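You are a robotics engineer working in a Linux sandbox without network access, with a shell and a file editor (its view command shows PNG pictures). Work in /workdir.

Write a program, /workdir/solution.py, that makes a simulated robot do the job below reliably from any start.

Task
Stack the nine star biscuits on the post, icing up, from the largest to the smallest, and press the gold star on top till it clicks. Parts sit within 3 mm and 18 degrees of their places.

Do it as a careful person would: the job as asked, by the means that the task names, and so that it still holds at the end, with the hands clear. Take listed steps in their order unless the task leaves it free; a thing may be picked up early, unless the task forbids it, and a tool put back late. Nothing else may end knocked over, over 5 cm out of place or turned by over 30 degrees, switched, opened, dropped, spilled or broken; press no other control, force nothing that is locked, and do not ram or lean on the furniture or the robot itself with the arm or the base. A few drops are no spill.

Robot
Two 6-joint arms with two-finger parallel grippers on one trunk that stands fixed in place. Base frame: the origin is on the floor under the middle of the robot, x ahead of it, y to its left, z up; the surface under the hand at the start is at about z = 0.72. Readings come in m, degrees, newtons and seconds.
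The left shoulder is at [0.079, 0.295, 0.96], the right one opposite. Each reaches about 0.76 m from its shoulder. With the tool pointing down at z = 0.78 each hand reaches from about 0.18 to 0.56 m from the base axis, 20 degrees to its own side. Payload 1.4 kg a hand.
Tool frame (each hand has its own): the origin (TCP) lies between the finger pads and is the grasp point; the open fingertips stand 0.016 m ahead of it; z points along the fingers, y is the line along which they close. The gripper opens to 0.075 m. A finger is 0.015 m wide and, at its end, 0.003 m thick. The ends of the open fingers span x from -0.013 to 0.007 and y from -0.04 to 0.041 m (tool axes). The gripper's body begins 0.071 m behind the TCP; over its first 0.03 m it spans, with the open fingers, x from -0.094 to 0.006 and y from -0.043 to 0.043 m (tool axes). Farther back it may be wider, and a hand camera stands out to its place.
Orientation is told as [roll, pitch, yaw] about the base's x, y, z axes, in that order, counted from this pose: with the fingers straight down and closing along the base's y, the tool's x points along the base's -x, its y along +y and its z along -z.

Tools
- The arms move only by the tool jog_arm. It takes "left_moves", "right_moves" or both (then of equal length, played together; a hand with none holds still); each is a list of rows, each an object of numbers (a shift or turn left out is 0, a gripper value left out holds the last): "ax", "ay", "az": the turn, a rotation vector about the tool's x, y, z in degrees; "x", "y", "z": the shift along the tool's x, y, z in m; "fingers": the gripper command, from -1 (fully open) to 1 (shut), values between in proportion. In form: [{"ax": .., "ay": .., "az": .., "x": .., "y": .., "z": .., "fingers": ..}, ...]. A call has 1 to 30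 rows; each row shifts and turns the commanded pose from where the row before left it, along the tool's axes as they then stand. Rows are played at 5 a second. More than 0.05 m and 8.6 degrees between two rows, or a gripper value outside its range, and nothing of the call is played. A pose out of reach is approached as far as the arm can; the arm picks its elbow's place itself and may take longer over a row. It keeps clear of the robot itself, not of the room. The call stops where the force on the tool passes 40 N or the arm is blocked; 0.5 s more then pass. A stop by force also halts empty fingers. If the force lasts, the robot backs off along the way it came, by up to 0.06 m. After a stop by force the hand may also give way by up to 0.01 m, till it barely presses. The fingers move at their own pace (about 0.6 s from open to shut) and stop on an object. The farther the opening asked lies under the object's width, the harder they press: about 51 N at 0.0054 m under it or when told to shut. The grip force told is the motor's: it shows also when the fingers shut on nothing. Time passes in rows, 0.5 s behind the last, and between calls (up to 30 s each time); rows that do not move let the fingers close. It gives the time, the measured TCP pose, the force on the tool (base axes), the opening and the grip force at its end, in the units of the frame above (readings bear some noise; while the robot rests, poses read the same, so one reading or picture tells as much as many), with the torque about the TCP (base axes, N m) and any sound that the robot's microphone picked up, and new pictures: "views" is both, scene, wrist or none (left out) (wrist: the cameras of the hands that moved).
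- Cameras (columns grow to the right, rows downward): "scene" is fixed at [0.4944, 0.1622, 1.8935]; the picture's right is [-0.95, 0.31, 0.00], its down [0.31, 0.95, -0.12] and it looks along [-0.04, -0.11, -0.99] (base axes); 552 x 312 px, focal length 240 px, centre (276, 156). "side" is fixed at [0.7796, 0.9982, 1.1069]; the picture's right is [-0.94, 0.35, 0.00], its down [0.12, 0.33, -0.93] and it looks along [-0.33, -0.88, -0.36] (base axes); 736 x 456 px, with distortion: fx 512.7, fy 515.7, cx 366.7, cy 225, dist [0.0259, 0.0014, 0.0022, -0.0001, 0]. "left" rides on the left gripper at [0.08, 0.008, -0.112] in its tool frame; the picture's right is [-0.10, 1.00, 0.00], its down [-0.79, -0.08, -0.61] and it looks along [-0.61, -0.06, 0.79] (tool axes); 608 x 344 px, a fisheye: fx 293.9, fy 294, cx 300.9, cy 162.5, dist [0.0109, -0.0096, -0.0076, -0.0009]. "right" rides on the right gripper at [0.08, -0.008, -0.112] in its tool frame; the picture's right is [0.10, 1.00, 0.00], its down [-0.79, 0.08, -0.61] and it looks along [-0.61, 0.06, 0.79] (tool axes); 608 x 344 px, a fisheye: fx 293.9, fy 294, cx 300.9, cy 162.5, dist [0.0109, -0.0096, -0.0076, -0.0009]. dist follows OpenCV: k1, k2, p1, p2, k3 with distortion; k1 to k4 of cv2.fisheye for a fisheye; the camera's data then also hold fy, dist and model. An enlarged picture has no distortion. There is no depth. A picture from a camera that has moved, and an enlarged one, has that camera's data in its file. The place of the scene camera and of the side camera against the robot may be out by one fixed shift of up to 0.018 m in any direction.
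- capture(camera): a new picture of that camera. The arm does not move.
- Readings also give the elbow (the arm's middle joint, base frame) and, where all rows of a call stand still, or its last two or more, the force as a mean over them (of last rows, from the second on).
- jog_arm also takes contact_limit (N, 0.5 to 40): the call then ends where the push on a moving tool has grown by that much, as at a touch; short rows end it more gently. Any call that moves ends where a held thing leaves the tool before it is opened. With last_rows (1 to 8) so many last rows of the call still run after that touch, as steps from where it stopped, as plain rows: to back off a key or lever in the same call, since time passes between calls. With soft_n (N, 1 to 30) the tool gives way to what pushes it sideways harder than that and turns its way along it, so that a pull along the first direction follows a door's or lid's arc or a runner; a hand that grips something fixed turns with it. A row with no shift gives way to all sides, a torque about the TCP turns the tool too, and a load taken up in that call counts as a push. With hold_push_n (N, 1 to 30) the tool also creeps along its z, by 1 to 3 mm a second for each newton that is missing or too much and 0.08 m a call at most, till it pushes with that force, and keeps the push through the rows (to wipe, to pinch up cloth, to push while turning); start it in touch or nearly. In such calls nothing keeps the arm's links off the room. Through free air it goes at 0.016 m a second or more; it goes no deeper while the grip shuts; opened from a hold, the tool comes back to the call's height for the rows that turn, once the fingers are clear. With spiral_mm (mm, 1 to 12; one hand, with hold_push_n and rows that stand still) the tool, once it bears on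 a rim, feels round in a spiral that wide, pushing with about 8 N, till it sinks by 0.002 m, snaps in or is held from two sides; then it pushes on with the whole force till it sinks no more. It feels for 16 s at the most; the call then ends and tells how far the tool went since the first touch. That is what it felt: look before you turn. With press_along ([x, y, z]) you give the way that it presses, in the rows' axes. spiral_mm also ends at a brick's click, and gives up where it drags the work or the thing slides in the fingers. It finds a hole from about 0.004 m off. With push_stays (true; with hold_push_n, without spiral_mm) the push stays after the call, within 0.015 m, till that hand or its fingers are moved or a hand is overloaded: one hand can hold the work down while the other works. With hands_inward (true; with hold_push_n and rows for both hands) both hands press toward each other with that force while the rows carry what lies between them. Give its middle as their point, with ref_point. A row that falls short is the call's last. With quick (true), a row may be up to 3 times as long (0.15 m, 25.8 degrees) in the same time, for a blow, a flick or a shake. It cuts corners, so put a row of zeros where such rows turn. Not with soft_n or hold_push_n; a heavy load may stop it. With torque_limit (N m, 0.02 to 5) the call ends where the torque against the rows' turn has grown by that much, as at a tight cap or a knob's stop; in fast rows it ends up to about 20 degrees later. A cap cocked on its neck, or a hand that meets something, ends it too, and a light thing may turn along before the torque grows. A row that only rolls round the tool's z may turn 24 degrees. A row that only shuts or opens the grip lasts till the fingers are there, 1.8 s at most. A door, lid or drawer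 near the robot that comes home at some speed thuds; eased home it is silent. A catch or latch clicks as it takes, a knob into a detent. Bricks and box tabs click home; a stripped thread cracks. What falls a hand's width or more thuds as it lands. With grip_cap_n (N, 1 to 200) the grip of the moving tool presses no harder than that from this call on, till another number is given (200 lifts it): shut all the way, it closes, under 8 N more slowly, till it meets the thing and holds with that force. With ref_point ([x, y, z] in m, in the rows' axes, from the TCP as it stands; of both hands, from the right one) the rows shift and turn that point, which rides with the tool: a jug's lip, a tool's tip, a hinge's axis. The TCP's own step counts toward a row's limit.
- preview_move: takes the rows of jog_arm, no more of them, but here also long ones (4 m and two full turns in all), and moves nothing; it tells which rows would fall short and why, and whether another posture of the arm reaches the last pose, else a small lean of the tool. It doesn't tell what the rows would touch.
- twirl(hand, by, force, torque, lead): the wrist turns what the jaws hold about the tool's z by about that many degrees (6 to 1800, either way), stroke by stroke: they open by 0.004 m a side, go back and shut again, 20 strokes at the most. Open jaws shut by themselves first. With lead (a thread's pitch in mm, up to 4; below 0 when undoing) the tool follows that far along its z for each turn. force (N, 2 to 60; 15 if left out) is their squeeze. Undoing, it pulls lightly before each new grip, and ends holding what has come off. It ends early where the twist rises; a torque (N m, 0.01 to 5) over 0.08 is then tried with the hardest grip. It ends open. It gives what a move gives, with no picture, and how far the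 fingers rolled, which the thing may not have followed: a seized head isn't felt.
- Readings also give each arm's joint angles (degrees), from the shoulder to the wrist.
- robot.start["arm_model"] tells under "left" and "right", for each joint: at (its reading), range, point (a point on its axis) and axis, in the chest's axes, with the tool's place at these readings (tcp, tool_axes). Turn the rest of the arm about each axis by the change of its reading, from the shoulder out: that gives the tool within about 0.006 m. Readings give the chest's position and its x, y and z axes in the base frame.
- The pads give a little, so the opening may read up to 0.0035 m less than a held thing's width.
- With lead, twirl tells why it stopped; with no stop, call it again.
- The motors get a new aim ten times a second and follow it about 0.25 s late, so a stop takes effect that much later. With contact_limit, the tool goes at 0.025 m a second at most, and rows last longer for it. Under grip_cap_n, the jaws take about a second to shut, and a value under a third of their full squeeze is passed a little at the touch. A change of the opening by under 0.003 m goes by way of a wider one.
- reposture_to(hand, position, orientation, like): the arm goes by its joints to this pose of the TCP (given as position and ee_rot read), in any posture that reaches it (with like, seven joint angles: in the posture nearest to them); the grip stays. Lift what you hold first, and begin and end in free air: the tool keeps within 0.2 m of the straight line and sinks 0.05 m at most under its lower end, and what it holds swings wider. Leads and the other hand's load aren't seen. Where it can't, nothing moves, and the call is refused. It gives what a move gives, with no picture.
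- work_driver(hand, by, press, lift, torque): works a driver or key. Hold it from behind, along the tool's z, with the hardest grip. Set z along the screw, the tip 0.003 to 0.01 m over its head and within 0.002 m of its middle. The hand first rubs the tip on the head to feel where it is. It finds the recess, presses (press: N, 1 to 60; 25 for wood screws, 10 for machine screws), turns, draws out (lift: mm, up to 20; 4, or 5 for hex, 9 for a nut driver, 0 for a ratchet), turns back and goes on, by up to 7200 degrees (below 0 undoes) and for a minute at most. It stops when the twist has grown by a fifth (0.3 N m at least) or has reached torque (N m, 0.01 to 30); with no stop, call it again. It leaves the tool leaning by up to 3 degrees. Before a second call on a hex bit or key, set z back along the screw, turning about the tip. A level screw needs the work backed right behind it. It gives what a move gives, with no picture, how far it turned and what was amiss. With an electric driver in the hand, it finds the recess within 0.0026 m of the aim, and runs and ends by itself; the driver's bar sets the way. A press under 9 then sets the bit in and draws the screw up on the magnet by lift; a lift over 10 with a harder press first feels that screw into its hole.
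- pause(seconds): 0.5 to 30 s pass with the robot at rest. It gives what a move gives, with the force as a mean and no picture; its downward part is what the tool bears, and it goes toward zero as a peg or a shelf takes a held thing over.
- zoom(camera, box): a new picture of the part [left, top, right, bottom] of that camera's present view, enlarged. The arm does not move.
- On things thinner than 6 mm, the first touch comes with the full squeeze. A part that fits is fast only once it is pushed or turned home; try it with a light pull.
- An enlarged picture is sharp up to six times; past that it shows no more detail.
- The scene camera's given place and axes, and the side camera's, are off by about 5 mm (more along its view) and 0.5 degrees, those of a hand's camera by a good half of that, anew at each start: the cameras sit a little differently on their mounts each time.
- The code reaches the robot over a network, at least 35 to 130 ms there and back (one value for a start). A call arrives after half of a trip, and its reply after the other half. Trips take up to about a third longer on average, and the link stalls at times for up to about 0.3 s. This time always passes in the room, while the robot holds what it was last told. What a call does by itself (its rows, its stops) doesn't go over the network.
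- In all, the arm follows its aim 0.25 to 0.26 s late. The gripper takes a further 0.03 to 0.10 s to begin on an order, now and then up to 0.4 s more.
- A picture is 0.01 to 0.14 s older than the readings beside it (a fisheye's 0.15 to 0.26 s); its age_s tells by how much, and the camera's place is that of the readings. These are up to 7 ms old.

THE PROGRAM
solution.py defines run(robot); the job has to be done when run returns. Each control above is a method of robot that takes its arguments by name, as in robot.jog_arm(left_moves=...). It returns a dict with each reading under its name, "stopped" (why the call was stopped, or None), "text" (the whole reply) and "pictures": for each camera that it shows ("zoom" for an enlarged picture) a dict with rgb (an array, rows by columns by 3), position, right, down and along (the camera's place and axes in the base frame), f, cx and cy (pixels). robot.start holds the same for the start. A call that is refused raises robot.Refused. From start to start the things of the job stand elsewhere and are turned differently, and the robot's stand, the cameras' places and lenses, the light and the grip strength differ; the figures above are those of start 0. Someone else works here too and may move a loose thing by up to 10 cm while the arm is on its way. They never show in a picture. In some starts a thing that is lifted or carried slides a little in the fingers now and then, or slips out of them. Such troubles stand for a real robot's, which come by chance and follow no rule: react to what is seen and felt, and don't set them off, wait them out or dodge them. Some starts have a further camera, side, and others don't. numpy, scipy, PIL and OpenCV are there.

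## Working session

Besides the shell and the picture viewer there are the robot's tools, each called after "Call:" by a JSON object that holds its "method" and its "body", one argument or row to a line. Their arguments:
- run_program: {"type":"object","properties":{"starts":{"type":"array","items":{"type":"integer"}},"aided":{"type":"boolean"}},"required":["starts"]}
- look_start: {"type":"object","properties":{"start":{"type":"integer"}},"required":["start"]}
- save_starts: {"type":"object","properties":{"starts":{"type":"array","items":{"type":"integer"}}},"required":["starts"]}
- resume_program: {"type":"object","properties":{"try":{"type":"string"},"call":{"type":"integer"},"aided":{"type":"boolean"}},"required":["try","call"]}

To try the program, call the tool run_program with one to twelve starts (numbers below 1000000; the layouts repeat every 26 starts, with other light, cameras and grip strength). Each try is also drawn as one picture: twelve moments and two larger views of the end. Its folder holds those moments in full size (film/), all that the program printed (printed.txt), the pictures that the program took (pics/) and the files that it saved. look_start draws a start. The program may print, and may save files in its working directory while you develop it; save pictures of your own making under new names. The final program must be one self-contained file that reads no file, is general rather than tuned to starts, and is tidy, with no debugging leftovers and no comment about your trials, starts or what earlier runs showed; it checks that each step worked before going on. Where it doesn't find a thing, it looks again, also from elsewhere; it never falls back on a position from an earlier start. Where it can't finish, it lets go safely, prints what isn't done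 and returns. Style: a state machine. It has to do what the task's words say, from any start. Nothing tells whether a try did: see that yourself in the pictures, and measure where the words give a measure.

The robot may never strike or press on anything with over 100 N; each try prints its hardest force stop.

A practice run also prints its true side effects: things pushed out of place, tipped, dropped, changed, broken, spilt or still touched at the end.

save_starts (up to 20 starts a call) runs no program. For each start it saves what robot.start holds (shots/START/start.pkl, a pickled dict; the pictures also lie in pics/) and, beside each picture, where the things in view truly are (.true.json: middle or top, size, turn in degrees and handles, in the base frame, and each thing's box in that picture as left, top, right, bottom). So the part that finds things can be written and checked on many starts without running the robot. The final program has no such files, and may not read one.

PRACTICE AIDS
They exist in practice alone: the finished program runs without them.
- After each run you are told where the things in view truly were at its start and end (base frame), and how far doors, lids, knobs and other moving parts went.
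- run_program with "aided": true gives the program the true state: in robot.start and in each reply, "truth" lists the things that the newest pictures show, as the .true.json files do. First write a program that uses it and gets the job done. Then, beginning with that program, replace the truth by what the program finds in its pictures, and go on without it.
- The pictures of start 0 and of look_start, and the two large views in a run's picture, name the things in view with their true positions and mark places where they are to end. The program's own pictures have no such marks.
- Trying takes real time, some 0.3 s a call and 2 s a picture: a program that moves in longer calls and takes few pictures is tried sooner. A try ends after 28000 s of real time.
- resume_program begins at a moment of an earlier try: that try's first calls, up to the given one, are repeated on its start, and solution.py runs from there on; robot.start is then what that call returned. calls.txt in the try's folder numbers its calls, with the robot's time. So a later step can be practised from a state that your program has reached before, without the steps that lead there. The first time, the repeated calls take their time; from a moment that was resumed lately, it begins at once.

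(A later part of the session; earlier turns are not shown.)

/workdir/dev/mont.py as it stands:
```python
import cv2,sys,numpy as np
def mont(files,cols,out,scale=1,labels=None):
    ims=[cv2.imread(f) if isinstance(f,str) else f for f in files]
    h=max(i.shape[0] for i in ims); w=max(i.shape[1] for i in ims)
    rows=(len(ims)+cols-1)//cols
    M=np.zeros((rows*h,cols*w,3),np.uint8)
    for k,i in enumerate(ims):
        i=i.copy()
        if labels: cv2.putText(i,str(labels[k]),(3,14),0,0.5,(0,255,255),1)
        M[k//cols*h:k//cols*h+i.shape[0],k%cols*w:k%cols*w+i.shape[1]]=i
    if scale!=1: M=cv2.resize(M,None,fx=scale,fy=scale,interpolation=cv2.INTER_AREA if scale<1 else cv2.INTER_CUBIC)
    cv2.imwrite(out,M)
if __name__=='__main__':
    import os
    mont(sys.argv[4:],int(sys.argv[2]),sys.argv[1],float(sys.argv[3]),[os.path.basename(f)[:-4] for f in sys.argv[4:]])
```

View /workdir/dev/m.png

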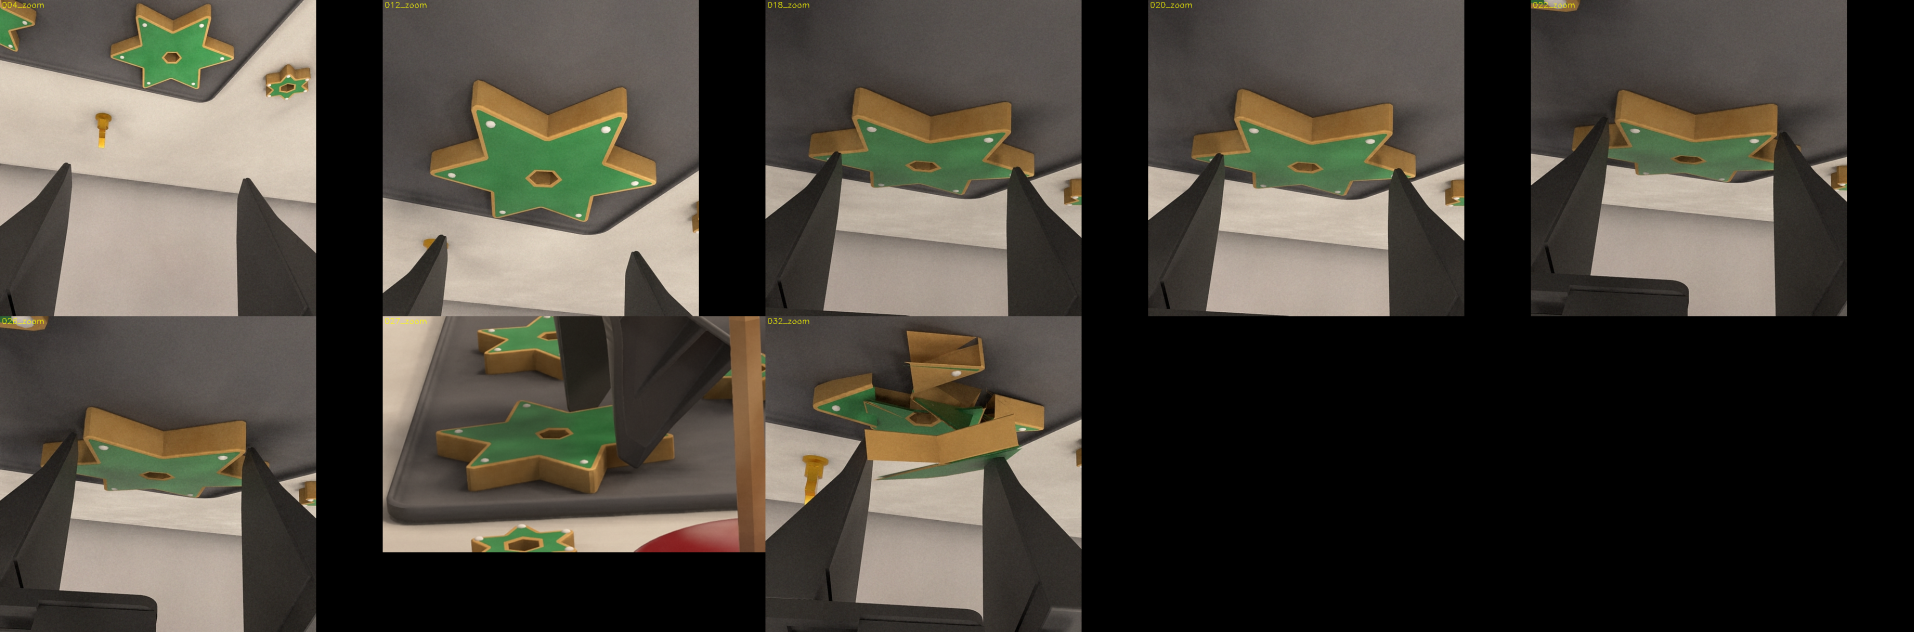

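```bash
cd /workdir; ls; wc -l src/* dev/*; cat src/a_head.py src/b_parts.py
```

```text
dev
pics
runs
shots
solution.py
src
start0
     97 src/a_head.py
     76 src/b_parts.py
    211 src/c_vision.py
    200 src/d_arm.py
     34 src/e_see.py
      3 dev/build.sh
     10 dev/cal.py
     14 dev/cal1.py
     47 dev/cal2.py
     51 dev/cal3.py
     20 dev/e1.py
     42 dev/e2.py
     54 dev/e3.py
     58 dev/geo1.py
     35 dev/kin.py
     54 dev/lib0.py
   4237 dev/m.png
  19737 dev/m1.png
   1762 dev/m2.png
     15 dev/mont.py
      6 dev/showlog.py
     12 dev/summ.py
  26775 total
"""Stacks nine star biscuits on the hexagonal post and presses the gold star on top.

The overhead camera finds the parts. Every grasp and every fit is then guided by the hand's own
camera, which fits models of the parts to enlarged pictures, so that the errors of the arm's
readings drop out. `Job` is the state machine. Lengths are in metres, angles in degrees.
"""
import itertools

import cv2
import numpy as np
from scipy import ndimage
from scipy.spatial.transform import Rotation

UP = np.array([0.0, 0.0, 1.0])
TOOL_DOWN = np.diag([-1.0, 1.0, -1.0])


# ---------------------------------------------------------------- geometry

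def spin(vector):
    """The rotation matrix of a rotation vector given in degrees."""
    return cv2.Rodrigues(np.radians(np.asarray(vector, float)))[0]


def turn_of(matrix):
    """The rotation vector of a matrix, in degrees."""
    return np.degrees(Rotation.from_matrix(matrix).as_rotvec())


def heading(azimuth):
    return np.array([np.cos(np.radians(azimuth)), np.sin(np.radians(azimuth)), 0.0])


def azimuth_of(vector):
    return float(np.degrees(np.arctan2(vector[1], vector[0])))


def wrap(angle, period=360.0):
    return (angle + period / 2) % period - period / 2


def length(vector):
    return float(np.linalg.norm(vector))


def levelling(axis):
    """The least rotation that brings an axis upright."""
    normal = np.cross(axis, UP)
    return spin(normal / max(length(normal), 1e-12) * np.degrees(np.arctan2(length(normal), axis[2])))


class Pose:
    """A rigid placement; `a @ b` chains two of them."""

    def __init__(self, p=(0, 0, 0), rot=np.eye(3)):
        self.p, self.rot = np.array(p, float), np.array(rot, float)

    @staticmethod
    def flat(p, yaw=0.0):
        return Pose(p, spin(UP * yaw))

    def __matmul__(self, other):
        return Pose(self.rot @ other.p + self.p, self.rot @ other.rot)

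    def __call__(self, points):
        return np.asarray(points) @ self.rot.T + self.p

    def inverse(self):
        return Pose(-self.rot.T @ self.p, self.rot.T)

    def shifted(self, shift):
        return Pose(self.p + shift, self.rot)

    def toward(self, other, part):
        return Pose(self.p + part * (other.p - self.p), spin(part * turn_of(other.rot @ self.rot.T)) @ self.rot)

    def angle_to(self, other):
        return length(turn_of(other.rot @ self.rot.T))

    @property
    def yaw(self):
        return azimuth_of((levelling(self.rot[:, 2]) @ self.rot)[:, 0])

    @property
    def tilt(self):
        return float(np.degrees(np.arccos(np.clip(self.rot[2, 2], -1, 1))))


def ring(radius, z, count=24, start=0.0):
    angles = np.radians(start) + np.arange(count) * 2 * np.pi / count
    return np.c_[radius * np.cos(angles), radius * np.sin(angles), np.full(count, z)]


def lathe(profile, count=24):
    """The corners of a convex body of revolution from (radius, height) pairs."""
    return np.vstack([ring(radius, z, count) for radius, z in profile])


# ---------------------------------------------------------------- the parts

TABLE = 0.72
COUNT = 9
THICK = 0.012
ICING_HOLE = 0.0084


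def tip_radius(rank):
    """From a biscuit's middle to its tips; rank 0 is the largest."""
    return 0.0579 - 0.00414 * rank


def icing_edges(rank):
    """The straight edges of the icing, clear of the pearls. A biscuit's frame lies in the middle of
    the icing with x toward a tip; the hole's corners point at tips and notches by turns."""
    tips = ring(0.05735 - 0.004155 * rank, 0.0, 6)
    notches = ring(0.03075 - 0.002164 * rank, 0.0, 6, 30)
    hole = ring(ICING_HOLE / np.cos(np.pi / 6), 0.0, 6, hole_turn(rank))
    clear = 0.15 + 0.035 * rank
    edges = []
    for i in range(6):
        for start, end, low, high in ((tips[i], notches[i], clear, 0.92), (notches[i - 1], tips[i], 0.08, 1 - clear),
                                      (hole[i], hole[i - 1], 0.12, 0.88)):
            edges.append((start + low * (end - start), start + high * (end - start)))
    return edges


def hole_turn(rank):
    return 30.0 * (rank % 2)


def biscuit_shape(rank):
    """A biscuit's six points, each a convex piece."""
    radius = tip_radius(rank)
    notch = (0.56 * radius + 0.001) * heading(30)
    point = np.array([(0, 0), notch[:2], (radius - 0.0005, 0.0013), (radius - 0.0005, -0.0013), notch[:2] * (1, -1)])
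    piece = np.vstack([np.c_[point, np.full(5, z)] for z in (0.0, -THICK)])
    return [Pose.flat((0, 0, 0), 60 * i)(piece) for i in range(6)]


def grip_width(rank):
    """Across the outer sides of two neighbouring points, which are all but parallel."""
    return tip_radius(rank) + 0.0015


# The stand's frame lies on the table with x toward a corner of the post.
BASE_RADIUS, BASE_TOP, POST_RADIUS, POST_SHOULDER, POST_TOP = 0.056, 0.0165, 0.0069, 0.1232, 0.14
BASE_SHAPE = [lathe([(BASE_RADIUS, 0.002), (BASE_RADIUS, 0.0124), (0.0546, 0.0156), (0.0514, 0.017)], 64)]


def post_shape(foot):
    """The part of the post above a height: shaft with taper, and pin."""
    return [np.vstack([ring(POST_RADIUS, min(foot, POST_SHOULDER), 6), ring(POST_RADIUS, POST_SHOULDER, 6), ring(0.0032, 0.13, 6)]),
            lathe([(0.0032, 0.13), (0.0032, 0.138), (0.002, POST_TOP)], 16)]


def stack_top(count):
    """The height over the table of the stack with so many biscuits on it."""
    return BASE_TOP + count * THICK


# The gold star's frame lies under its socket with x along the plate.
STAR_MIDDLE, STAR_HEIGHT, STAR_THICK = 0.0258, 0.0456, 0.008


def gold_star_shape():
    pieces = [lathe([(0.011, 0.0), (0.011, 0.0031), (0.0075, 0.0051)], 32), lathe([(0.0075, 0.001), (0.0075, 0.0164)])]
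    point = np.array([(0, 0), (0.0062, 0.0086), (0.0006, 0.0198), (-0.0006, 0.0198), (-0.0062, 0.0086)])
    piece = np.vstack([np.c_[point[:, 0], np.full(5, y), point[:, 1]] for y in (-STAR_THICK / 2, STAR_THICK / 2)])
    return pieces + [Pose(UP * STAR_MIDDLE, spin((0, 72 * i, 0)))(piece) for i in range(5)]


STAR_SHAPE = gold_star_shape()
```

```bash
cd /workdir; cat src/c_vision.py src/e_see.py
```

```text
# ---------------------------------------------------------------- pictures

class View:
    """A picture with its camera; `pose` has the axes right, down and along."""

    def __init__(self, picture, pose=None):
        self.rgb = picture["rgb"]
        self.pose = pose or Pose(picture["position"], Rotation.from_matrix(
            np.column_stack([picture[axis] for axis in ("right", "down", "along")])).as_matrix())
        self.f, self.centre = picture["f"], np.array([picture["cx"], picture["cy"]])
        self.fisheye = picture["dist"] if picture.get("model") == "fisheye" else None
        self.size = np.array(self.rgb.shape[1::-1])
        self._colours = None

    def project(self, points):
        local = (np.atleast_2d(points) - self.pose.p) @ self.pose.rot
        if self.fisheye is None:
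            return local[:, :2] / np.maximum(local[:, 2:], 1e-3) * self.f + self.centre
        off = np.maximum(np.hypot(local[:, 0], local[:, 1]), 1e-9)
        angle = np.arctan2(off, local[:, 2])
        bent = angle * np.polyval([*self.fisheye[::-1], 1.0], np.minimum(angle, 1.2) ** 2)
        return local[:, :2] * (bent / off)[:, None] * self.f + self.centre

    def rays(self, pixels):
        """Directions through pixels of a picture without distortion."""
        pixels = np.atleast_2d(pixels)
        return np.c_[(pixels - self.centre) / self.f, np.ones(len(pixels))] @ self.pose.rot.T

    def on_level(self, pixels, z):
        rays = self.rays(pixels)
        return self.pose.p + rays * ((z - self.pose.p[2]) / np.minimum(rays[:, 2:], -1e-3))

    def scale_at(self, point):
        """Pixels to the metre at a point."""
        return self.f / max((point - self.pose.p) @ self.pose.rot[:, 2], 1e-3)

    def contains(self, pixels, margin=0):
        return np.all((pixels >= margin) & (pixels <= self.size - margin), axis=-1)

    @property
    def colours(self):
        if self._colours is None:
            self._colours = Colours(self.rgb)
        return self._colours


class Colours:
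    """Maps of a picture that are above zero where a material shows, whatever the light's tint."""

    def __init__(self, rgb):
        self.smooth = cv2.GaussianBlur(rgb.astype(np.float32), (0, 0), 0.8)
        logs = np.log(self.smooth + 8)
        red, blue = logs[..., 0] - logs[..., 1], logs[..., 2] - logs[..., 1]
        self.light = self.smooth.mean(axis=2)
        grey = (np.abs(red - 0.05) < 0.2) & (np.abs(blue + 0.05) < 0.22) & (self.light > 50)
        if grey.mean() > 0.03:
            red, blue = red - np.median(red[grey]), blue - np.median(blue[grey])
        self.red_ratio, self.blue_ratio = red, blue
        self.green = -0.22 - red
        self.red = np.minimum(red + blue - 0.1, red - 0.12)
        self.baked = np.minimum(np.minimum(red - blue - 0.3, 0.25 * red - blue - 0.2), np.minimum(2 * red, -2 * blue - 0.2))
        self.gold = np.minimum(red - blue - 0.35, 3 * red)


def sample(image, pixels):
    """Bilinear values of an image at an array (rows, columns, 2) of pixel places."""
    pixels = (pixels - 0.5).astype(np.float32)
    return cv2.remap(image, pixels[..., 0], pixels[..., 1], cv2.INTER_LINEAR, borderMode=cv2.BORDER_REPLICATE)


def blobs(mask, least):
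    """The pixel places of each connected patch of at least so many pixels."""
    labels, _ = ndimage.label(mask)
    for number, box in enumerate(ndimage.find_objects(labels), 1):
        rows, columns = np.nonzero(labels[box] == number)
        if len(rows) >= least:
            yield np.c_[columns + box[1].start, rows + box[0].start] + 0.5


# ---------------------------------------------------------------- fitting models to pictures

def hulls_of(view, pose, pieces):
    """Each convex piece's outline in the picture: its corners and their pixels."""
    outlines = []
    for corners in pieces:
        pixels = view.project(pose(corners))
        order = cv2.convexHull(pixels.astype(np.float32), returnPoints=False)[:, 0]
        outlines.append((corners[order], pixels[order]))
    return outlines


def normals_of(steps):
    return np.c_[steps[:, 1], -steps[:, 0]] / np.maximum(np.hypot(steps[:, 0], steps[:, 1]), 1e-9)[:, None]


def covered(pixels, hulls, margin):
    """Which pixels lie in one of the convex outlines, each grown by a margin."""
    inside = np.zeros(len(pixels), bool)
    for _, corners in hulls:
        normals = normals_of(np.roll(corners, -1, axis=0) - corners)
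        inside |= (pixels @ normals.T - (corners * normals).sum(axis=1)).max(axis=1) < margin
    return inside


def silhouette(pieces, count=400):
    """The outline of a body made of convex pieces, as `fit` takes it."""
    def outline(view, pose):
        hulls = hulls_of(view, pose, pieces)
        steps = [np.roll(pixels, -1, axis=0) - pixels for _, pixels in hulls]
        pitch = max(2.0, sum(np.hypot(*step.T).sum() for step in steps) / count / 1.5)
        points, normals = [], []
        for index, ((corners, _), step) in enumerate(zip(hulls, steps)):
            run = np.r_[0, np.cumsum(np.hypot(*step.T))]
            places = np.arange(pitch / 2, run[-1], pitch)
            edge = np.searchsorted(run, places) - 1
            part = ((places - run[edge]) / (run[edge + 1] - run[edge]))[:, None]
            on_edge = corners[edge] * (1 - part) + np.roll(corners, -1, axis=0)[edge] * part
            normal = normals_of(step[edge])
            free = ~covered(view.project(pose(on_edge)) + 2 * normal, hulls[:index] + hulls[index + 1:], 0.5)
            points.append(on_edge[free])
            normals.append(normal[free])
        return np.vstack(points), np.vstack(normals)
    return outline


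def flat_outline(edges, per_edge=20):
    """The outline of straight edges (start, end) of a face that lies to their left, seen from above."""
    part = np.linspace(0, 1, per_edge)[None, :, None]
    starts, ends = np.array(edges)[:, :1], np.array(edges)[:, 1:]
    points = (starts * (1 - part) + ends * part).reshape(-1, 3)
    ahead = points + np.repeat(ends[:, 0] - starts[:, 0], per_edge, axis=0) * 0.01

    def outline(view, pose):
        return points, normals_of(view.project(pose(points)) - view.project(pose(ahead)))
    return outline


def edge_offsets(field, pixels, normals, reach):
    """How far out along each normal the nearest fall of the field through zero lies (nan: none)."""
    places = np.arange(-reach - 4, reach + 4.1, 0.5)
    values = sample(field, pixels[:, None] + places[None, :, None] * normals[:, None])
    falls = (values[:, :-1] > 0) & (values[:, 1:] <= 0) & (np.abs(places[:-1]) <= reach)
    nearest = np.where(falls, np.abs(places[:-1] + 0.25), np.inf).argmin(axis=1)
    rows = np.arange(len(pixels))
    high, low = values[rows, nearest], values[rows, nearest + 1]
    offsets = places[nearest] + 0.5 * high / np.maximum(high - low, 1e-6)
    return np.where(falls[rows, nearest], offsets, np.nan)


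def sharpened(view, pixels, normals, offsets):
    """Moves the offsets to where the colour is half way between the two sides."""
    places = np.arange(-2.5, 2.6, 0.5)
    known = np.nan_to_num(offsets)
    colours = sample(view.colours.smooth, pixels[:, None] + (known[:, None] + places)[..., None] * normals[:, None])
    change = colours[:, -1] - colours[:, 0]
    slope = np.maximum((np.diff(colours, axis=1) * change[:, None]).sum(axis=2), 0) ** 2
    return offsets + slope @ (places[:-1] + 0.25) / np.maximum(slope.sum(axis=1), 1e-9)


class Fit:
    """A fitted pose, the share of the outline in view that met an edge, and the count of such points."""

    def __init__(self, pose, share=0.0, points=0, scatter=np.inf):
        self.pose, self.share, self.points, self.scatter = pose, share, points, scatter


def fit(view, parts, guess, sway, reaches, hidden=(), prior=None):
    """Fits a model's outlines to the edges in a picture.

    parts: (outline, field) pairs. sway: how far the pose may lie from the prior (the guess if
    none is given): three lengths, then three angles. reaches: how many pixels to search in each
    round. hidden: convex outlines of what stands in front.
    """
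    pose, prior, bias = guess, prior or guess, 0.0
    stiffness = 1 / np.r_[sway[:3], np.radians(sway[3:]), 0.3] ** 2
    result = Fit(guess)
    for reach in reaches:
        points, normals, targets, in_view = [], [], [], 0
        for outline, field in parts:
            corners, normal = outline(view, pose)
            pixels = view.project(pose(corners))
            seen = view.contains(pixels, 4) & ~covered(pixels, hidden, 4)
            if not seen.any():
                continue
            corners, normal, pixels = corners[seen], normal[seen], pixels[seen]
            offsets = sharpened(view, pixels, normal, edge_offsets(field, pixels, normal, reach))
            found = np.isfinite(offsets)
            in_view += len(found)
            points.append(corners[found])
            normals.append(normal[found])
            targets.append(((pixels * normal).sum(axis=1) + offsets)[found])
        if sum(map(len, points)) < 12:
            return Fit(pose)
        points, normals, targets = np.vstack(points), np.vstack(normals), np.concatenate(targets)
        for width in np.maximum(0.5, reach * np.array([0.6, 0.35, 0.2, 0.12])):
            placed = pose(points)
            pixels = view.project(placed)
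            errors = targets - bias - (pixels * normals).sum(axis=1)
            slopes = np.column_stack([((view.project(placed + 1e-5 * axis) - pixels) * normals).sum(axis=1) / 1e-5
                                      for axis in np.eye(3)])
            slopes = np.c_[slopes, np.cross(placed - pose.p, slopes), np.ones(len(errors))]
            weights = 1 / (1 + (errors / width) ** 2) ** 2 / max(width, 1.0) ** 2
            strayed = np.r_[pose.p - prior.p, np.radians(turn_of(pose.rot @ prior.rot.T)), bias]
            step = np.linalg.solve(slopes.T @ (slopes * weights[:, None]) + np.diag(stiffness),
                                   slopes.T @ (errors * weights) - stiffness * strayed)
            pose, bias = Pose(pose.p + step[:3], spin(np.degrees(step[3:6])) @ pose.rot), bias + step[6]
        close = np.abs(errors) < 1.2
        result = Fit(pose, close.sum() / in_view, int(close.sum()), float(np.median(np.abs(errors))))
    return result


# ---------------------------------------------------------------- finding the parts

COARSE, FINE = (24, 16, 10, 6, 4, 3), (10, 6, 4, 3)


def star_moments(view, pixels, z):
    """Middle, yaw and area of a star-shaped patch of a picture that lies level at a height."""
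    points = view.on_level(pixels, z)
    depths = (points - view.pose.p) @ view.pose.rot[:, 2]
    areas = depths ** 3 / (view.f ** 2 * abs(view.pose.p[2] - z))
    middle = np.average(points, axis=0, weights=areas)
    around = (points - middle)[:, :2] @ [1, 1j]
    sixfold = np.sum(areas * around ** 6 / (np.abs(around) ** 3 + 1e-12))
    return middle, np.degrees(np.angle(sixfold)) / 6, areas.sum()


def fit_icing(view, rank, guess, reaches=COARSE, hidden=(), sway=(0.02, 0.02, 0.02, 8, 8, 10)):
    return fit(view, [(flat_outline(icing_edges(rank)), view.colours.green)], guess, sway, reaches, hidden)


def find_biscuit(view, rank, guess, hidden=()):
    """The biscuit of a rank, icing up, at or near a guess; None if it isn't there."""
    best = fit_icing(view, rank, guess, hidden=hidden)
    if best.share < 0.85:
        expected = view.project(guess.p)[0]
        patches = sorted(blobs(view.colours.green > 0, 400), key=lambda pixels: length(pixels.mean(axis=0) - expected))
        for pixels in patches[:3]:
            middle, yaw, _ = star_moments(view, pixels, guess.p[2])
            for turn in (wrap(yaw - guess.yaw, 60), 0.0):
                other = fit_icing(view, rank, Pose(middle, spin(UP * turn) @ guess.rot), (40, *COARSE), hidden)
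                best = max(best, other, key=lambda result: result.share)
    return best if best.share > 0.7 and best.points > 120 else None
```

```bash
cd /workdir; cat src/d_arm.py dev/e3.py; cat dev/build.sh
```

```text
# ---------------------------------------------------------------- the arms

FULL_OPENING = 0.075
FINGERTIP = np.array([0.0068, 0.0, 0.016])
FINGERTIP_SPREAD = 0.0034


class Trouble(Exception):
    """A step did not work."""


def hand_pose(fingertips, azimuth, lean):
    """The tool's pose with its fingertips at a place, leaning forward from straight down."""
    rot = spin(UP * azimuth) @ spin((0, -lean, 0)) @ TOOL_DOWN
    return Pose(fingertips - rot @ FINGERTIP, rot)


def finger_shape(opening):
    """The two fingers as convex pieces in the tool's frame."""
    blade = np.array([(0.007, 0, 0.016), (-0.004, 0, 0.016), (0.007, 0.003, 0.016), (-0.004, 0.003, 0.016),
                      (0.007, 0, -0.045), (-0.06, 0, -0.04), (0.007, 0.022, -0.045), (-0.06, 0.022, -0.04)])
    return [(blade + (0, opening / 2, 0)) * (1, sign, 1) for sign in (1, -1)]


class Chain:
    """An arm's joints, from the robot's own model of it."""

    def __init__(self, start, side):
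        model = start["arm_model"][side]
        chest = Pose(start["chest position"], np.array(start["chest axes"]).T)
        self.used = [i for i, axis in enumerate(model["axis"]) if np.any(axis)]
        self.zero = np.array(model["at"])[self.used]
        self.low, self.high = np.array(model["range"])[self.used].T
        self.points = chest(np.array(model["point"])[self.used])
        axes = np.array(model["axis"])[self.used] @ chest.rot.T
        self.axes = axes / np.linalg.norm(axes, axis=1)[:, None]
        self.tool = chest @ Pose(model["tcp"], Rotation.from_matrix(np.array(model["tool_axes"]).T).as_matrix())
        self.shoulder = self.points[0]
        upper, fore = self.points[2] - self.points[1], self.points[3] - self.points[2]
        self.straight = self.zero[2] - np.degrees(np.arctan2(np.cross(upper, fore) @ self.axes[2], upper @ fore))

    def forward(self, joints):
        """The tool's pose, and each joint's point and axis."""
        rot, shift, points, axes = np.eye(3), np.zeros(3), [], []
        for point, axis, angle in zip(self.points, self.axes, joints - self.zero):
            points.append(rot @ point + shift)
            axes.append(rot @ axis)
            rot = rot @ spin(axis * angle)
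            shift = points[-1] - rot @ point
        return Pose(shift, rot) @ self.tool, np.array(points), np.array(axes)

    def solve(self, pose, joints=None):
        """The joint angles that give a pose with the elbow up, or None."""
        if joints is None:
            joints = np.array([0.0, 30.0, 90.0, 20.0, 90.0, 0.0])
            swing = azimuth_of(pose.p - self.shoulder) - azimuth_of(self.points[3] - self.shoulder)
            joints[0] = self.zero[0] + wrap(swing) * self.axes[0, 2]
        low = np.maximum(self.low + 2, [-180, -180, self.straight + 6, -180, 15, -180])
        high = np.minimum(self.high - 2, [180, 180, 180, 180, 165, 180])
        for _ in range(25):
            now, points, axes = self.forward(joints)
            error = np.r_[pose.p - now.p, 0.2 * cv2.Rodrigues(pose.rot @ now.rot.T)[0][:, 0]]
            if np.abs(error).max() < 1e-4:
                return joints
            slopes = np.vstack([np.cross(axes, now.p - points).T, 0.2 * axes.T])
            step = np.degrees(np.linalg.solve(slopes.T @ slopes + 1e-5 * np.eye(6), slopes.T @ error))
            joints = np.clip(joints + step * min(1.0, 30 / np.abs(step).max()), low, high)
        return None

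    def strain(self, joints):
        """A cost that grows as joints near their ends and the elbow straightens."""
        room = np.minimum(joints - self.low, self.high - joints)
        return float((np.maximum(0, 1 - room / 20) ** 2).sum() + max(0, (self.straight + 45 - joints[2]) / 25) ** 2
                     + ((joints[4] - 90) / 60) ** 2)


class Arm:
    """One arm. `pose` is the tool's pose as read, turned by the error that its camera last showed."""

    def __init__(self, robot, side):
        self.robot, self.side = robot, side
        self.sign = 1 if side == "left" else -1
        self.chain = Chain(robot.start, side)
        self.skew = np.eye(3)
        self.sounds = ""
        self.note(robot.start)
        self.aim = self.reading
        self.lens = robot.start["pictures"][side]
        self.mount = self.reading.inverse() @ View(self.lens).pose

    def note(self, reply):
        def value(name):
            return np.array(reply[f"{self.side}_{name}"], float)
        self.reading = Pose(value("position"), Rotation.from_euler("xyz", value("ee_rot"), degrees=True).as_matrix() @ TOOL_DOWN)
        self.joints = value("joint angles")[self.chain.used]
        self.force = value("mean force" if f"{self.side}_mean force" in reply else "wrist_force")
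        self.opening = float(value("opening"))
        self.sounds += " ".join(line for line in reply["text"].lower().splitlines() if "click" in line)
        self.reply = reply

    @property
    def pose(self):
        return Pose(self.reading.p, self.skew @ self.reading.rot)

    def as_read(self, pose):
        return Pose(pose.p, self.skew.T @ pose.rot)

    def solve(self, pose, joints=None):
        return self.chain.solve(self.as_read(pose), joints)

    def play(self, rows, **options):
        """Plays rows; tells why they stopped, if they did."""
        for first in range(0, len(rows), 30):
            reply = self.robot.jog_arm(**{f"{self.side}_moves": rows[first:first + 30]}, **options)
            self.note(reply)
            if reply["stopped"]:
                self.aim = self.reading
                return reply["stopped"]
        return None

    def follow(self, aims, rest=1, **options):
        """Leads the commanded pose through poses that are given as they would be read."""
        rows = []
        for aim in aims:
            start = self.aim
            count = int(max(length(aim.p - start.p) / 0.045, start.angle_to(aim) / 8)) + 1
            for index in range(1, count + 1):
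                between = start.toward(aim, index / count)
                step = self.aim.inverse() @ between
                rows.append(dict(zip(("x", "y", "z", "ax", "ay", "az"), map(float, (*step.p, *turn_of(step.rot))))))
                self.aim = between
        return self.play(rows + [{} for _ in range(rest)], **options)

    def slide(self, goal, speed=0.1, rest=1, lead=(0, 0, 0), **options):
        """Goes straight to a pose; `lead` is added to the command to make up for the arm's lag."""
        goal = self.as_read(goal).shifted(lead)
        count = int(max(length(goal.p - self.aim.p) / speed, self.aim.angle_to(goal) / 30) * 5) + 1
        return self.follow([self.aim.toward(goal, (i + 1) / count) for i in range(count)], rest, **options)

    def settle(self, goal, within=0.001, tries=4, **options):
        """Closes the gap that friction leaves between the tool and a pose near by."""
        for _ in range(tries):
            gap = goal.p - self.reading.p
            if length(gap) < within and self.pose.angle_to(goal) < 0.8:
                break
            twist = self.as_read(goal).rot @ self.reading.rot.T
            if self.follow([Pose(self.aim.p + gap, twist @ self.aim.rot)], **options):
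                break

    def set_opening(self, opening, **options):
        fingers = float(np.clip(1 - 2 * opening / FULL_OPENING, -1, 1))
        return self.play([{"fingers": fingers}, {}], **options)

    def look(self, point, radius):
        """An enlarged picture of a ball round a point, from the hand's camera."""
        camera = self.pose @ self.mount
        wide = View(self.lens, camera)
        half = max(45.0, wide.f * np.arctan(radius / length(point - camera.p)))
        middle = np.clip(wide.project(point)[0], 12, wide.size - 12)
        halves = np.minimum(half, np.minimum(middle, wide.size - middle))
        box = np.round(np.r_[middle - halves, middle + halves]).astype(int).tolist()
        return View(self.robot.zoom(camera=self.side, box=box)["pictures"]["zoom"], camera)

    def fingers_in(self, view):
        return hulls_of(view, self.pose, finger_shape(self.opening))

    def level_by(self, seen, yaw=None):
        """Takes a thing that is known to stand level as the measure of the tool's turn; gives its pose anew."""
        in_tool = self.pose.inverse() @ seen
        twist = levelling(seen.rot[:, 2])
        if yaw is not None:
            twist = spin(UP * wrap(yaw - seen.yaw, 60)) @ twist
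        self.skew = twist @ self.skew
        return self.pose @ in_tool

    def calibrate(self):
        """Finds where the camera truly sits on the hand, from the fingertips in its picture."""
        view = self.look(self.pose(FINGERTIP), 0.06)
        light = view.colours.light
        rays = []
        for sign in (1, -1):
            expected = view.project(self.pose(FINGERTIP + (0, sign * (self.opening + FINGERTIP_SPREAD) / 2, 0)))[0]
            left, top = np.maximum(np.round(expected - 50).astype(int), 0)
            patch = light[top:top + 130, left:left + 100]
            dark, bright = np.percentile(patch[-25:], 5), np.median(patch[:15])
            finger = [blob for blob in blobs(patch < (dark + bright) / 2, 200) if blob[:, 1].max() > len(patch) - 1]
            if len(finger) != 1 or finger[0][:, 1].min() < 2 or bright < 1.8 * dark:
                return False
            highest = finger[0][:, 1].min()
            tip = finger[0][finger[0][:, 1] < highest + 3, 0].mean() + left, highest + top - 0.5
            rays.append(view.rays(tip)[0] @ self.pose.rot)
        rays = [ray / ray[2] for ray in rays]
        depth = (self.opening + FINGERTIP_SPREAD) / (rays[0][1] - rays[1][1])
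        place = FINGERTIP - depth * (rays[0] + rays[1]) / 2
        if length(place - self.mount.p) > 0.015:
            return False
        self.mount = Pose(place, self.mount.rot)
        return True

np.set_printoptions(precision=1,suppress=True,linewidth=200)
def st(a,tag):
    print(f"{tag:10s} t={a.reply['t']} p={a.reading.p*1000} lag={(a.reading.p-a.aim.p)*1000} F={a.force} op={a.opening} g={a.reply[a.side+'_finger_force']} stop={a.reply['stopped']}",[k+':'+str(v) for k,v in a.reply.items() if not k.startswith(('left','right','chest')) and k not in('t','text','truth','pictures','stopped')])
def rel(a,b):
    d=a.inverse()@b;return f'{d.p*1000} {turn_of(d.rot)}'
def run(robot):
    T=robot.start['truth'];B=sorted([t for t in T if 'iced' in t['name']],key=lambda t:-max(t['size'][:2]))
    S=np.array([t for t in T if 'stand' in t['name']][0]['centre'])*[1,1,0]+UP*0.72
    L,R=Arm(robot,'left'),Arm(robot,'right')
    L.slide(hand_pose(np.array([0.10,0.55,0.97]),80,10),0.2);st(L,'park')
    a=R
    a.slide(hand_pose(np.array([0.42,-0.2,0.9]),15,40),0.2,2);m=a.mount.p;print('cal',a.calibrate(),(a.mount.p-m)*1000)
    k=0;b=B[0];bis=Pose.flat([*b['centre'][:2],b['foot_top_z'][1]],b['yaw'])
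    az=bis.yaw+30+60*round((17-bis.yaw-30)/60);d=0.28*tip_radius(k)+0.012
    grasp=Pose.flat(bis.p,az).inverse()@hand_pose(bis.p-d*heading(az)-UP*0.010,az,40)
    def frame(bis): return Pose.flat(bis.p,bis.yaw+30+60*round((az-bis.yaw-30)/60))
    a.set_opening(grip_width(k)+0.014)
    for up in(0.06,0.016,0.016,0,0):
        g=(frame(bis)@grasp).shifted(UP*up);a.slide(g,0.1 if up else 0.03,1,lead=a.aim.p-a.reading.p if up<0.05 else (0,0,0));st(a,'moved');a.settle(g);st(a,'settled')
        v=a.look(bis.p,0.075);f=find_biscuit(v,k,bis,a.fingers_in(v));old=bis;bis=a.level_by(f.pose,b['yaw'])
        print('   look',up,f.share,f.scatter,'shift',(bis.p-old.p)*1000,'skew',turn_of(a.skew),'hand off',rel(frame(bis)@grasp,a.pose))
    robot.zoom(camera='side',box=[230,180,310,235])
    held=a.pose.inverse()@bis
    a.set_opening(0,grip_cap_n=30);st(a,'closed');a.play([{},{}]);st(a,'closed')
    a.slide(a.pose.shifted(UP*0.04),0.06,2);st(a,'lifted')
    v=a.look(a.pose(held.p),0.07);f=find_biscuit(v,k,a.pose@held,a.fingers_in(v));print('held',f.share,f.scatter,rel(a.pose@held,f.pose));held=a.pose.inverse()@f.pose
    stand=Pose.flat(S,30);yaw=(a.pose@held).yaw;paz=az
    turn=wrap(30-yaw,60);turn+=60*round((40-az-turn)/60);print('place az',az+turn)
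    def over(stand,z): return Pose.flat(stand(UP*z),yaw+turn+wrap(stand.yaw-30,60))@held.inverse()
    a.slide(Pose(a.pose.p*[1,1,0]+[-0.05,0,0.9],a.pose.rot),0.15,0)
    for i in range(3):
        g=over(stand,POST_TOP+THICK+0.018);a.slide(g,0.15,1,lead=a.aim.p-a.reading.p if i else (0,0,0));a.settle(g);st(a,'hover')
        v=a.look(stand(UP*0.085),0.105);hid=a.fingers_in(v)
        f=find_biscuit(v,k,a.pose@held,hid);print('held',f.share,f.scatter,rel(a.pose@held,f.pose));held=a.pose.inverse()@f.pose
        hid+=hulls_of(v,f.pose,biscuit_shape(k))
        f=fit(v,[(silhouette(BASE_SHAPE),v.colours.red)],stand,[.02]*3+[4,4,.01],(60,40,*COARSE),hid)
        f=fit(v,[(silhouette(BASE_SHAPE),v.colours.red),(silhouette(post_shape(0.017)),v.colours.baked)],f.pose,[.02]*3+[4,4,3],COARSE,hid)
        old=stand;stand=a.level_by(f.pose);print('   stand',f.share,f.scatter,(stand.p-old.p)*1000,stand.yaw,turn_of(a.skew),'biscuit',rel(stand,a.pose@held))
    lead=a.aim.p-a.reading.p
    for z in(0.145,0.135,0.125,0.11,0.09,0.07,0.05,0.035,0.028):
        a.slide(over(stand,z),0.025,2,lead=lead,contact_limit=6);st(a,f'z {z}');print('      ',(a.pose@held).p*1000-stand.p*1000)
        if z in(0.135,0.09,0.035): robot.zoom(camera='side',box=[230,120,390,270]);a.look(a.pose(held.p),0.07)
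    a.slide(over(stand,0.02),0.025,2,lead=lead,contact_limit=6);st(a,'seat');a.play([{},{}]);st(a,'rest')
    for dy in(0.002,0.004,0.006,0):
        a.slide(over(stand,0.031).shifted([0,dy,0]),0.025,3,lead=lead);st(a,f'dy {dy}')
    for dy in(0.004,0.008,0):
        a.slide(over(stand,0.031).shifted([dy,0,0]),0.025,3,lead=lead);st(a,f'dx {dy}')
    a.set_opening(grip_width(k)+0.012);st(a,'open')
    a.slide(a.pose.shifted(-0.04*heading(az+turn)+UP*0.03),0.06,2);st(a,'back')
    robot.zoom(camera='side',box=[230,120,390,270]);a.look(stand(UP*0.07),0.1)
    for z in(0.004,0.002,0,-0.002,-0.004,-0.006,-0.008,-0.010,-0.012):
        if z==0.004: a.slide(hand_pose(stand.p-0.11*heading(50)+UP*0.05,50,40),0.1)
        a.slide(hand_pose(stand.p-0.11*heading(50)+UP*z,50,40),0.02,3);st(a,f'table {z}')
    a.slide(a.pose.shifted(UP*0.05))
#!/bin/bash
# build.sh [extra files]: joins the sources (and any dev extras) into solution.py
cd /workdir; cat src/[a-z]_*.py "$@" > solution.py; python3 -c "import ast;ast.parse(open('/workdir/solution.py').read())"
```

```bash
cd /workdir; cat runs/007_start1/printed.txt | cut -c1-260; cat runs/007_start1/calls.txt | cut -c1-200 | tail -30; ls runs/007_start1/pics
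```

```text
park       t=3.6 p=[100.3 551.4 987.6] lag=[-0.4 -2.5  0.7] F=[-0.9  0.6  0. ] op=0.075 g=0.2 stop=None []
cal True [ 2.7 -0.6 -4.3]
moved      t=10.0 p=[ 524.  -164.4  802.9] lag=[-1.3 -3.1  0.3] F=[-1.1  0.  -0.3] op=0.075 g=0.0 stop=None []
settled    t=14.0 p=[ 524.6 -161.1  801.2] lag=[ 1.1 -1.2 -0.7] F=[-0.6  0.1  0.1] op=0.075 g=0.1 stop=None []
   look 0.06 0.9916666666666667 0.07404409468546902 shift [2.6 3.3 1.1] skew [ 1.5  1.  -2.8] hand off [-33.8  -1.9 -46.7] [0.4 0.8 3.1]
moved      t=15.5 p=[ 528.6 -159.2  762.3] lag=[ 1.8 -2.3  1.9] F=[ 0.3  0.5 -0.2] op=0.075 g=0.0 stop=None []
settled    t=18.5 p=[ 527.6 -157.8  759.3] lag=[1.2 0.2 1.3] F=[-0.1  0.   0. ] op=0.075 g=0.0 stop=None []
   look 0.016 0.9787234042553191 0.09533795498034436 shift [-0.1 -0.2 -0.4] skew [ 1.6  1.2 -2.7] hand off [-10.2   0.5 -12.3] [-0.  -0.  -0.1]
moved      t=19.7 p=[ 528.  -158.1  759.4] lag=[1.4 0.3 1.4] F=[0.5 0.4 0. ] op=0.075 g=0.1 stop=None []
settled    t=19.7 p=[ 528.  -158.1  759.4] lag=[1.4 0.3 1.4] F=[0.5 0.4 0. ] op=0.075 g=0.1 stop=None []
   look 0.016 0.972809667673716 0.08905185244049107 shift [ 0.2 -0.4 -0. ] skew [ 1.5  1.1 -2.7] hand off [-10.5   0.5 -12.2] [-0.  -0.2 -0.1]
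moved      t=21.2 p=[ 527.6 -158.8  744. ] lag=[1.  0.1 2.2] F=[ 0.  -0.3  0.1] op=0.075 g=0.1 stop=None []
settled    t=21.2 p=[ 527.6 -158.8  744. ] lag=[1.  0.1 2.2] F=[ 0.  -0.3  0.1] op=0.075 g=0.1 stop=None []
   look 0 0.9595015576323987 0.15147693594823863 shift [-0.2 -0.6 -0.3] skew [ 1.5  1.3 -2.6] hand off [-0.6  0.5 -0.8] [-0.  -0.  -0.2]
moved      t=22.4 p=[ 528.6 -158.2  743.5] lag=[1.8 1.2 2.6] F=[ 0.4 -0.2  0.2] op=0.075 g=0.1 stop=None []
settled    t=23.4 p=[ 528.  -159.5  743.4] lag=[2.  0.9 3. ] F=[-0.4  1.2 -0.4] op=0.075 g=0.1 stop=None []
   look 0 0.9561128526645768 0.15098118887354417 shift [-0.1 -0.8  0.1] skew [ 1.5  1.3 -2.5] hand off [-0.6  0.4  0.1] [-0.1 -0.3 -0.2]
closed     t=25.9 p=[ 527.2 -159.8  742.5] lag=[1.2 0.6 2.1] F=[-0.1  0.1  0. ] op=0.0467 g=27.1 stop=None ['heard:crash']
closed     t=26.9 p=[ 527.2 -159.8  742.5] lag=[1.2 0.6 2.1] F=[-0.3 -0.3  0.6] op=0.0467 g=26.5 stop=None []
lifted     t=28.7 p=[ 523.5 -160.   776.9] lag=[-3.7 -0.2 -5.6] F=[-0.1  0.  -0.9] op=0.0467 g=27.1 stop=None []
Traceback (most recent call last):
  File "solution.py", line 644, in run
    v=a.look(a.pose(held.p),0.07);f=find_biscuit(v,k,a.pose@held,a.fingers_in(v));print('held',f.share,f.scatter,rel(a.pose@held,f.pose));held=a.pose.inverse()@f.pose
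                                                                                               ^^^^^^^
AttributeError: 'NoneType' object has no attribute 'share'
1 3.6 s jog_arm
2 6.2 s jog_arm
3 6.3 s zoom
4 7.4 s jog_arm
5 10.0 s jog_arm
6 11.0 s jog_arm
7 12.0 s jog_arm
8 13.0 s jog_arm
9 14.0 s jog_arm
10 14.1 s zoom
11 15.5 s jog_arm
12 16.5 s jog_arm
13 17.5 s jog_arm
14 18.5 s jog_arm
15 18.6 s zoom
16 19.7 s jog_arm
17 19.8 s zoom
18 21.2 s jog_arm
19 21.3 s zoom
20 22.4 s jog_arm
21 23.4 s jog_arm
22 23.5 s zoom
23 23.7 s zoom
24 25.9 s jog_arm
25 26.9 s jog_arm
26 28.7 s jog_arm
27 28.8 s zoom
000_left.json
000_left.png
000_right.json
000_right.png
000_scene.json
000_scene.png
000_side.json
000_side.png
004_zoom.json
004_zoom.png
012_zoom.json
012_zoom.png
018_zoom.json
018_zoom.png
020_zoom.json
020_zoom.png
022_zoom.json
022_zoom.png
026_zoom.json
026_zoom.png
027_zoom.json
027_zoom.png
032_zoom.json
032_zoom.png
```

View /workdir/start0/pics/000_side.png

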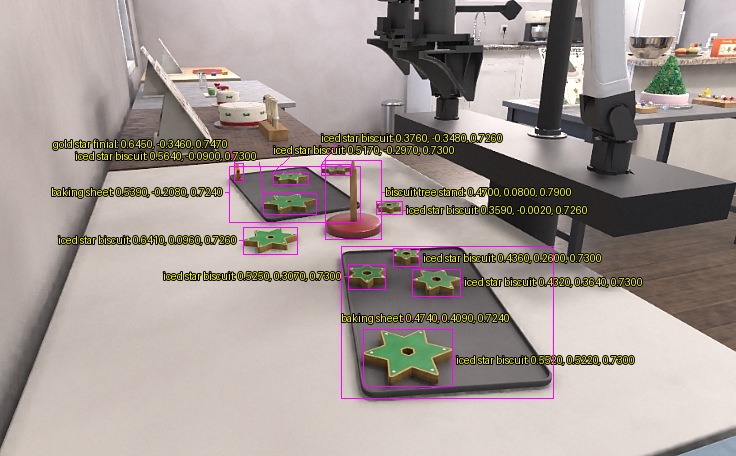

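```bash
cd /workdir; python3 dev/mont.py dev/m.png 3 0.8 runs/007_start1/pics/026_zoom.png runs/007_start1/pics/027_zoom.png runs/007_start1/pics/032_zoom.png
```

```text
(no output)
```

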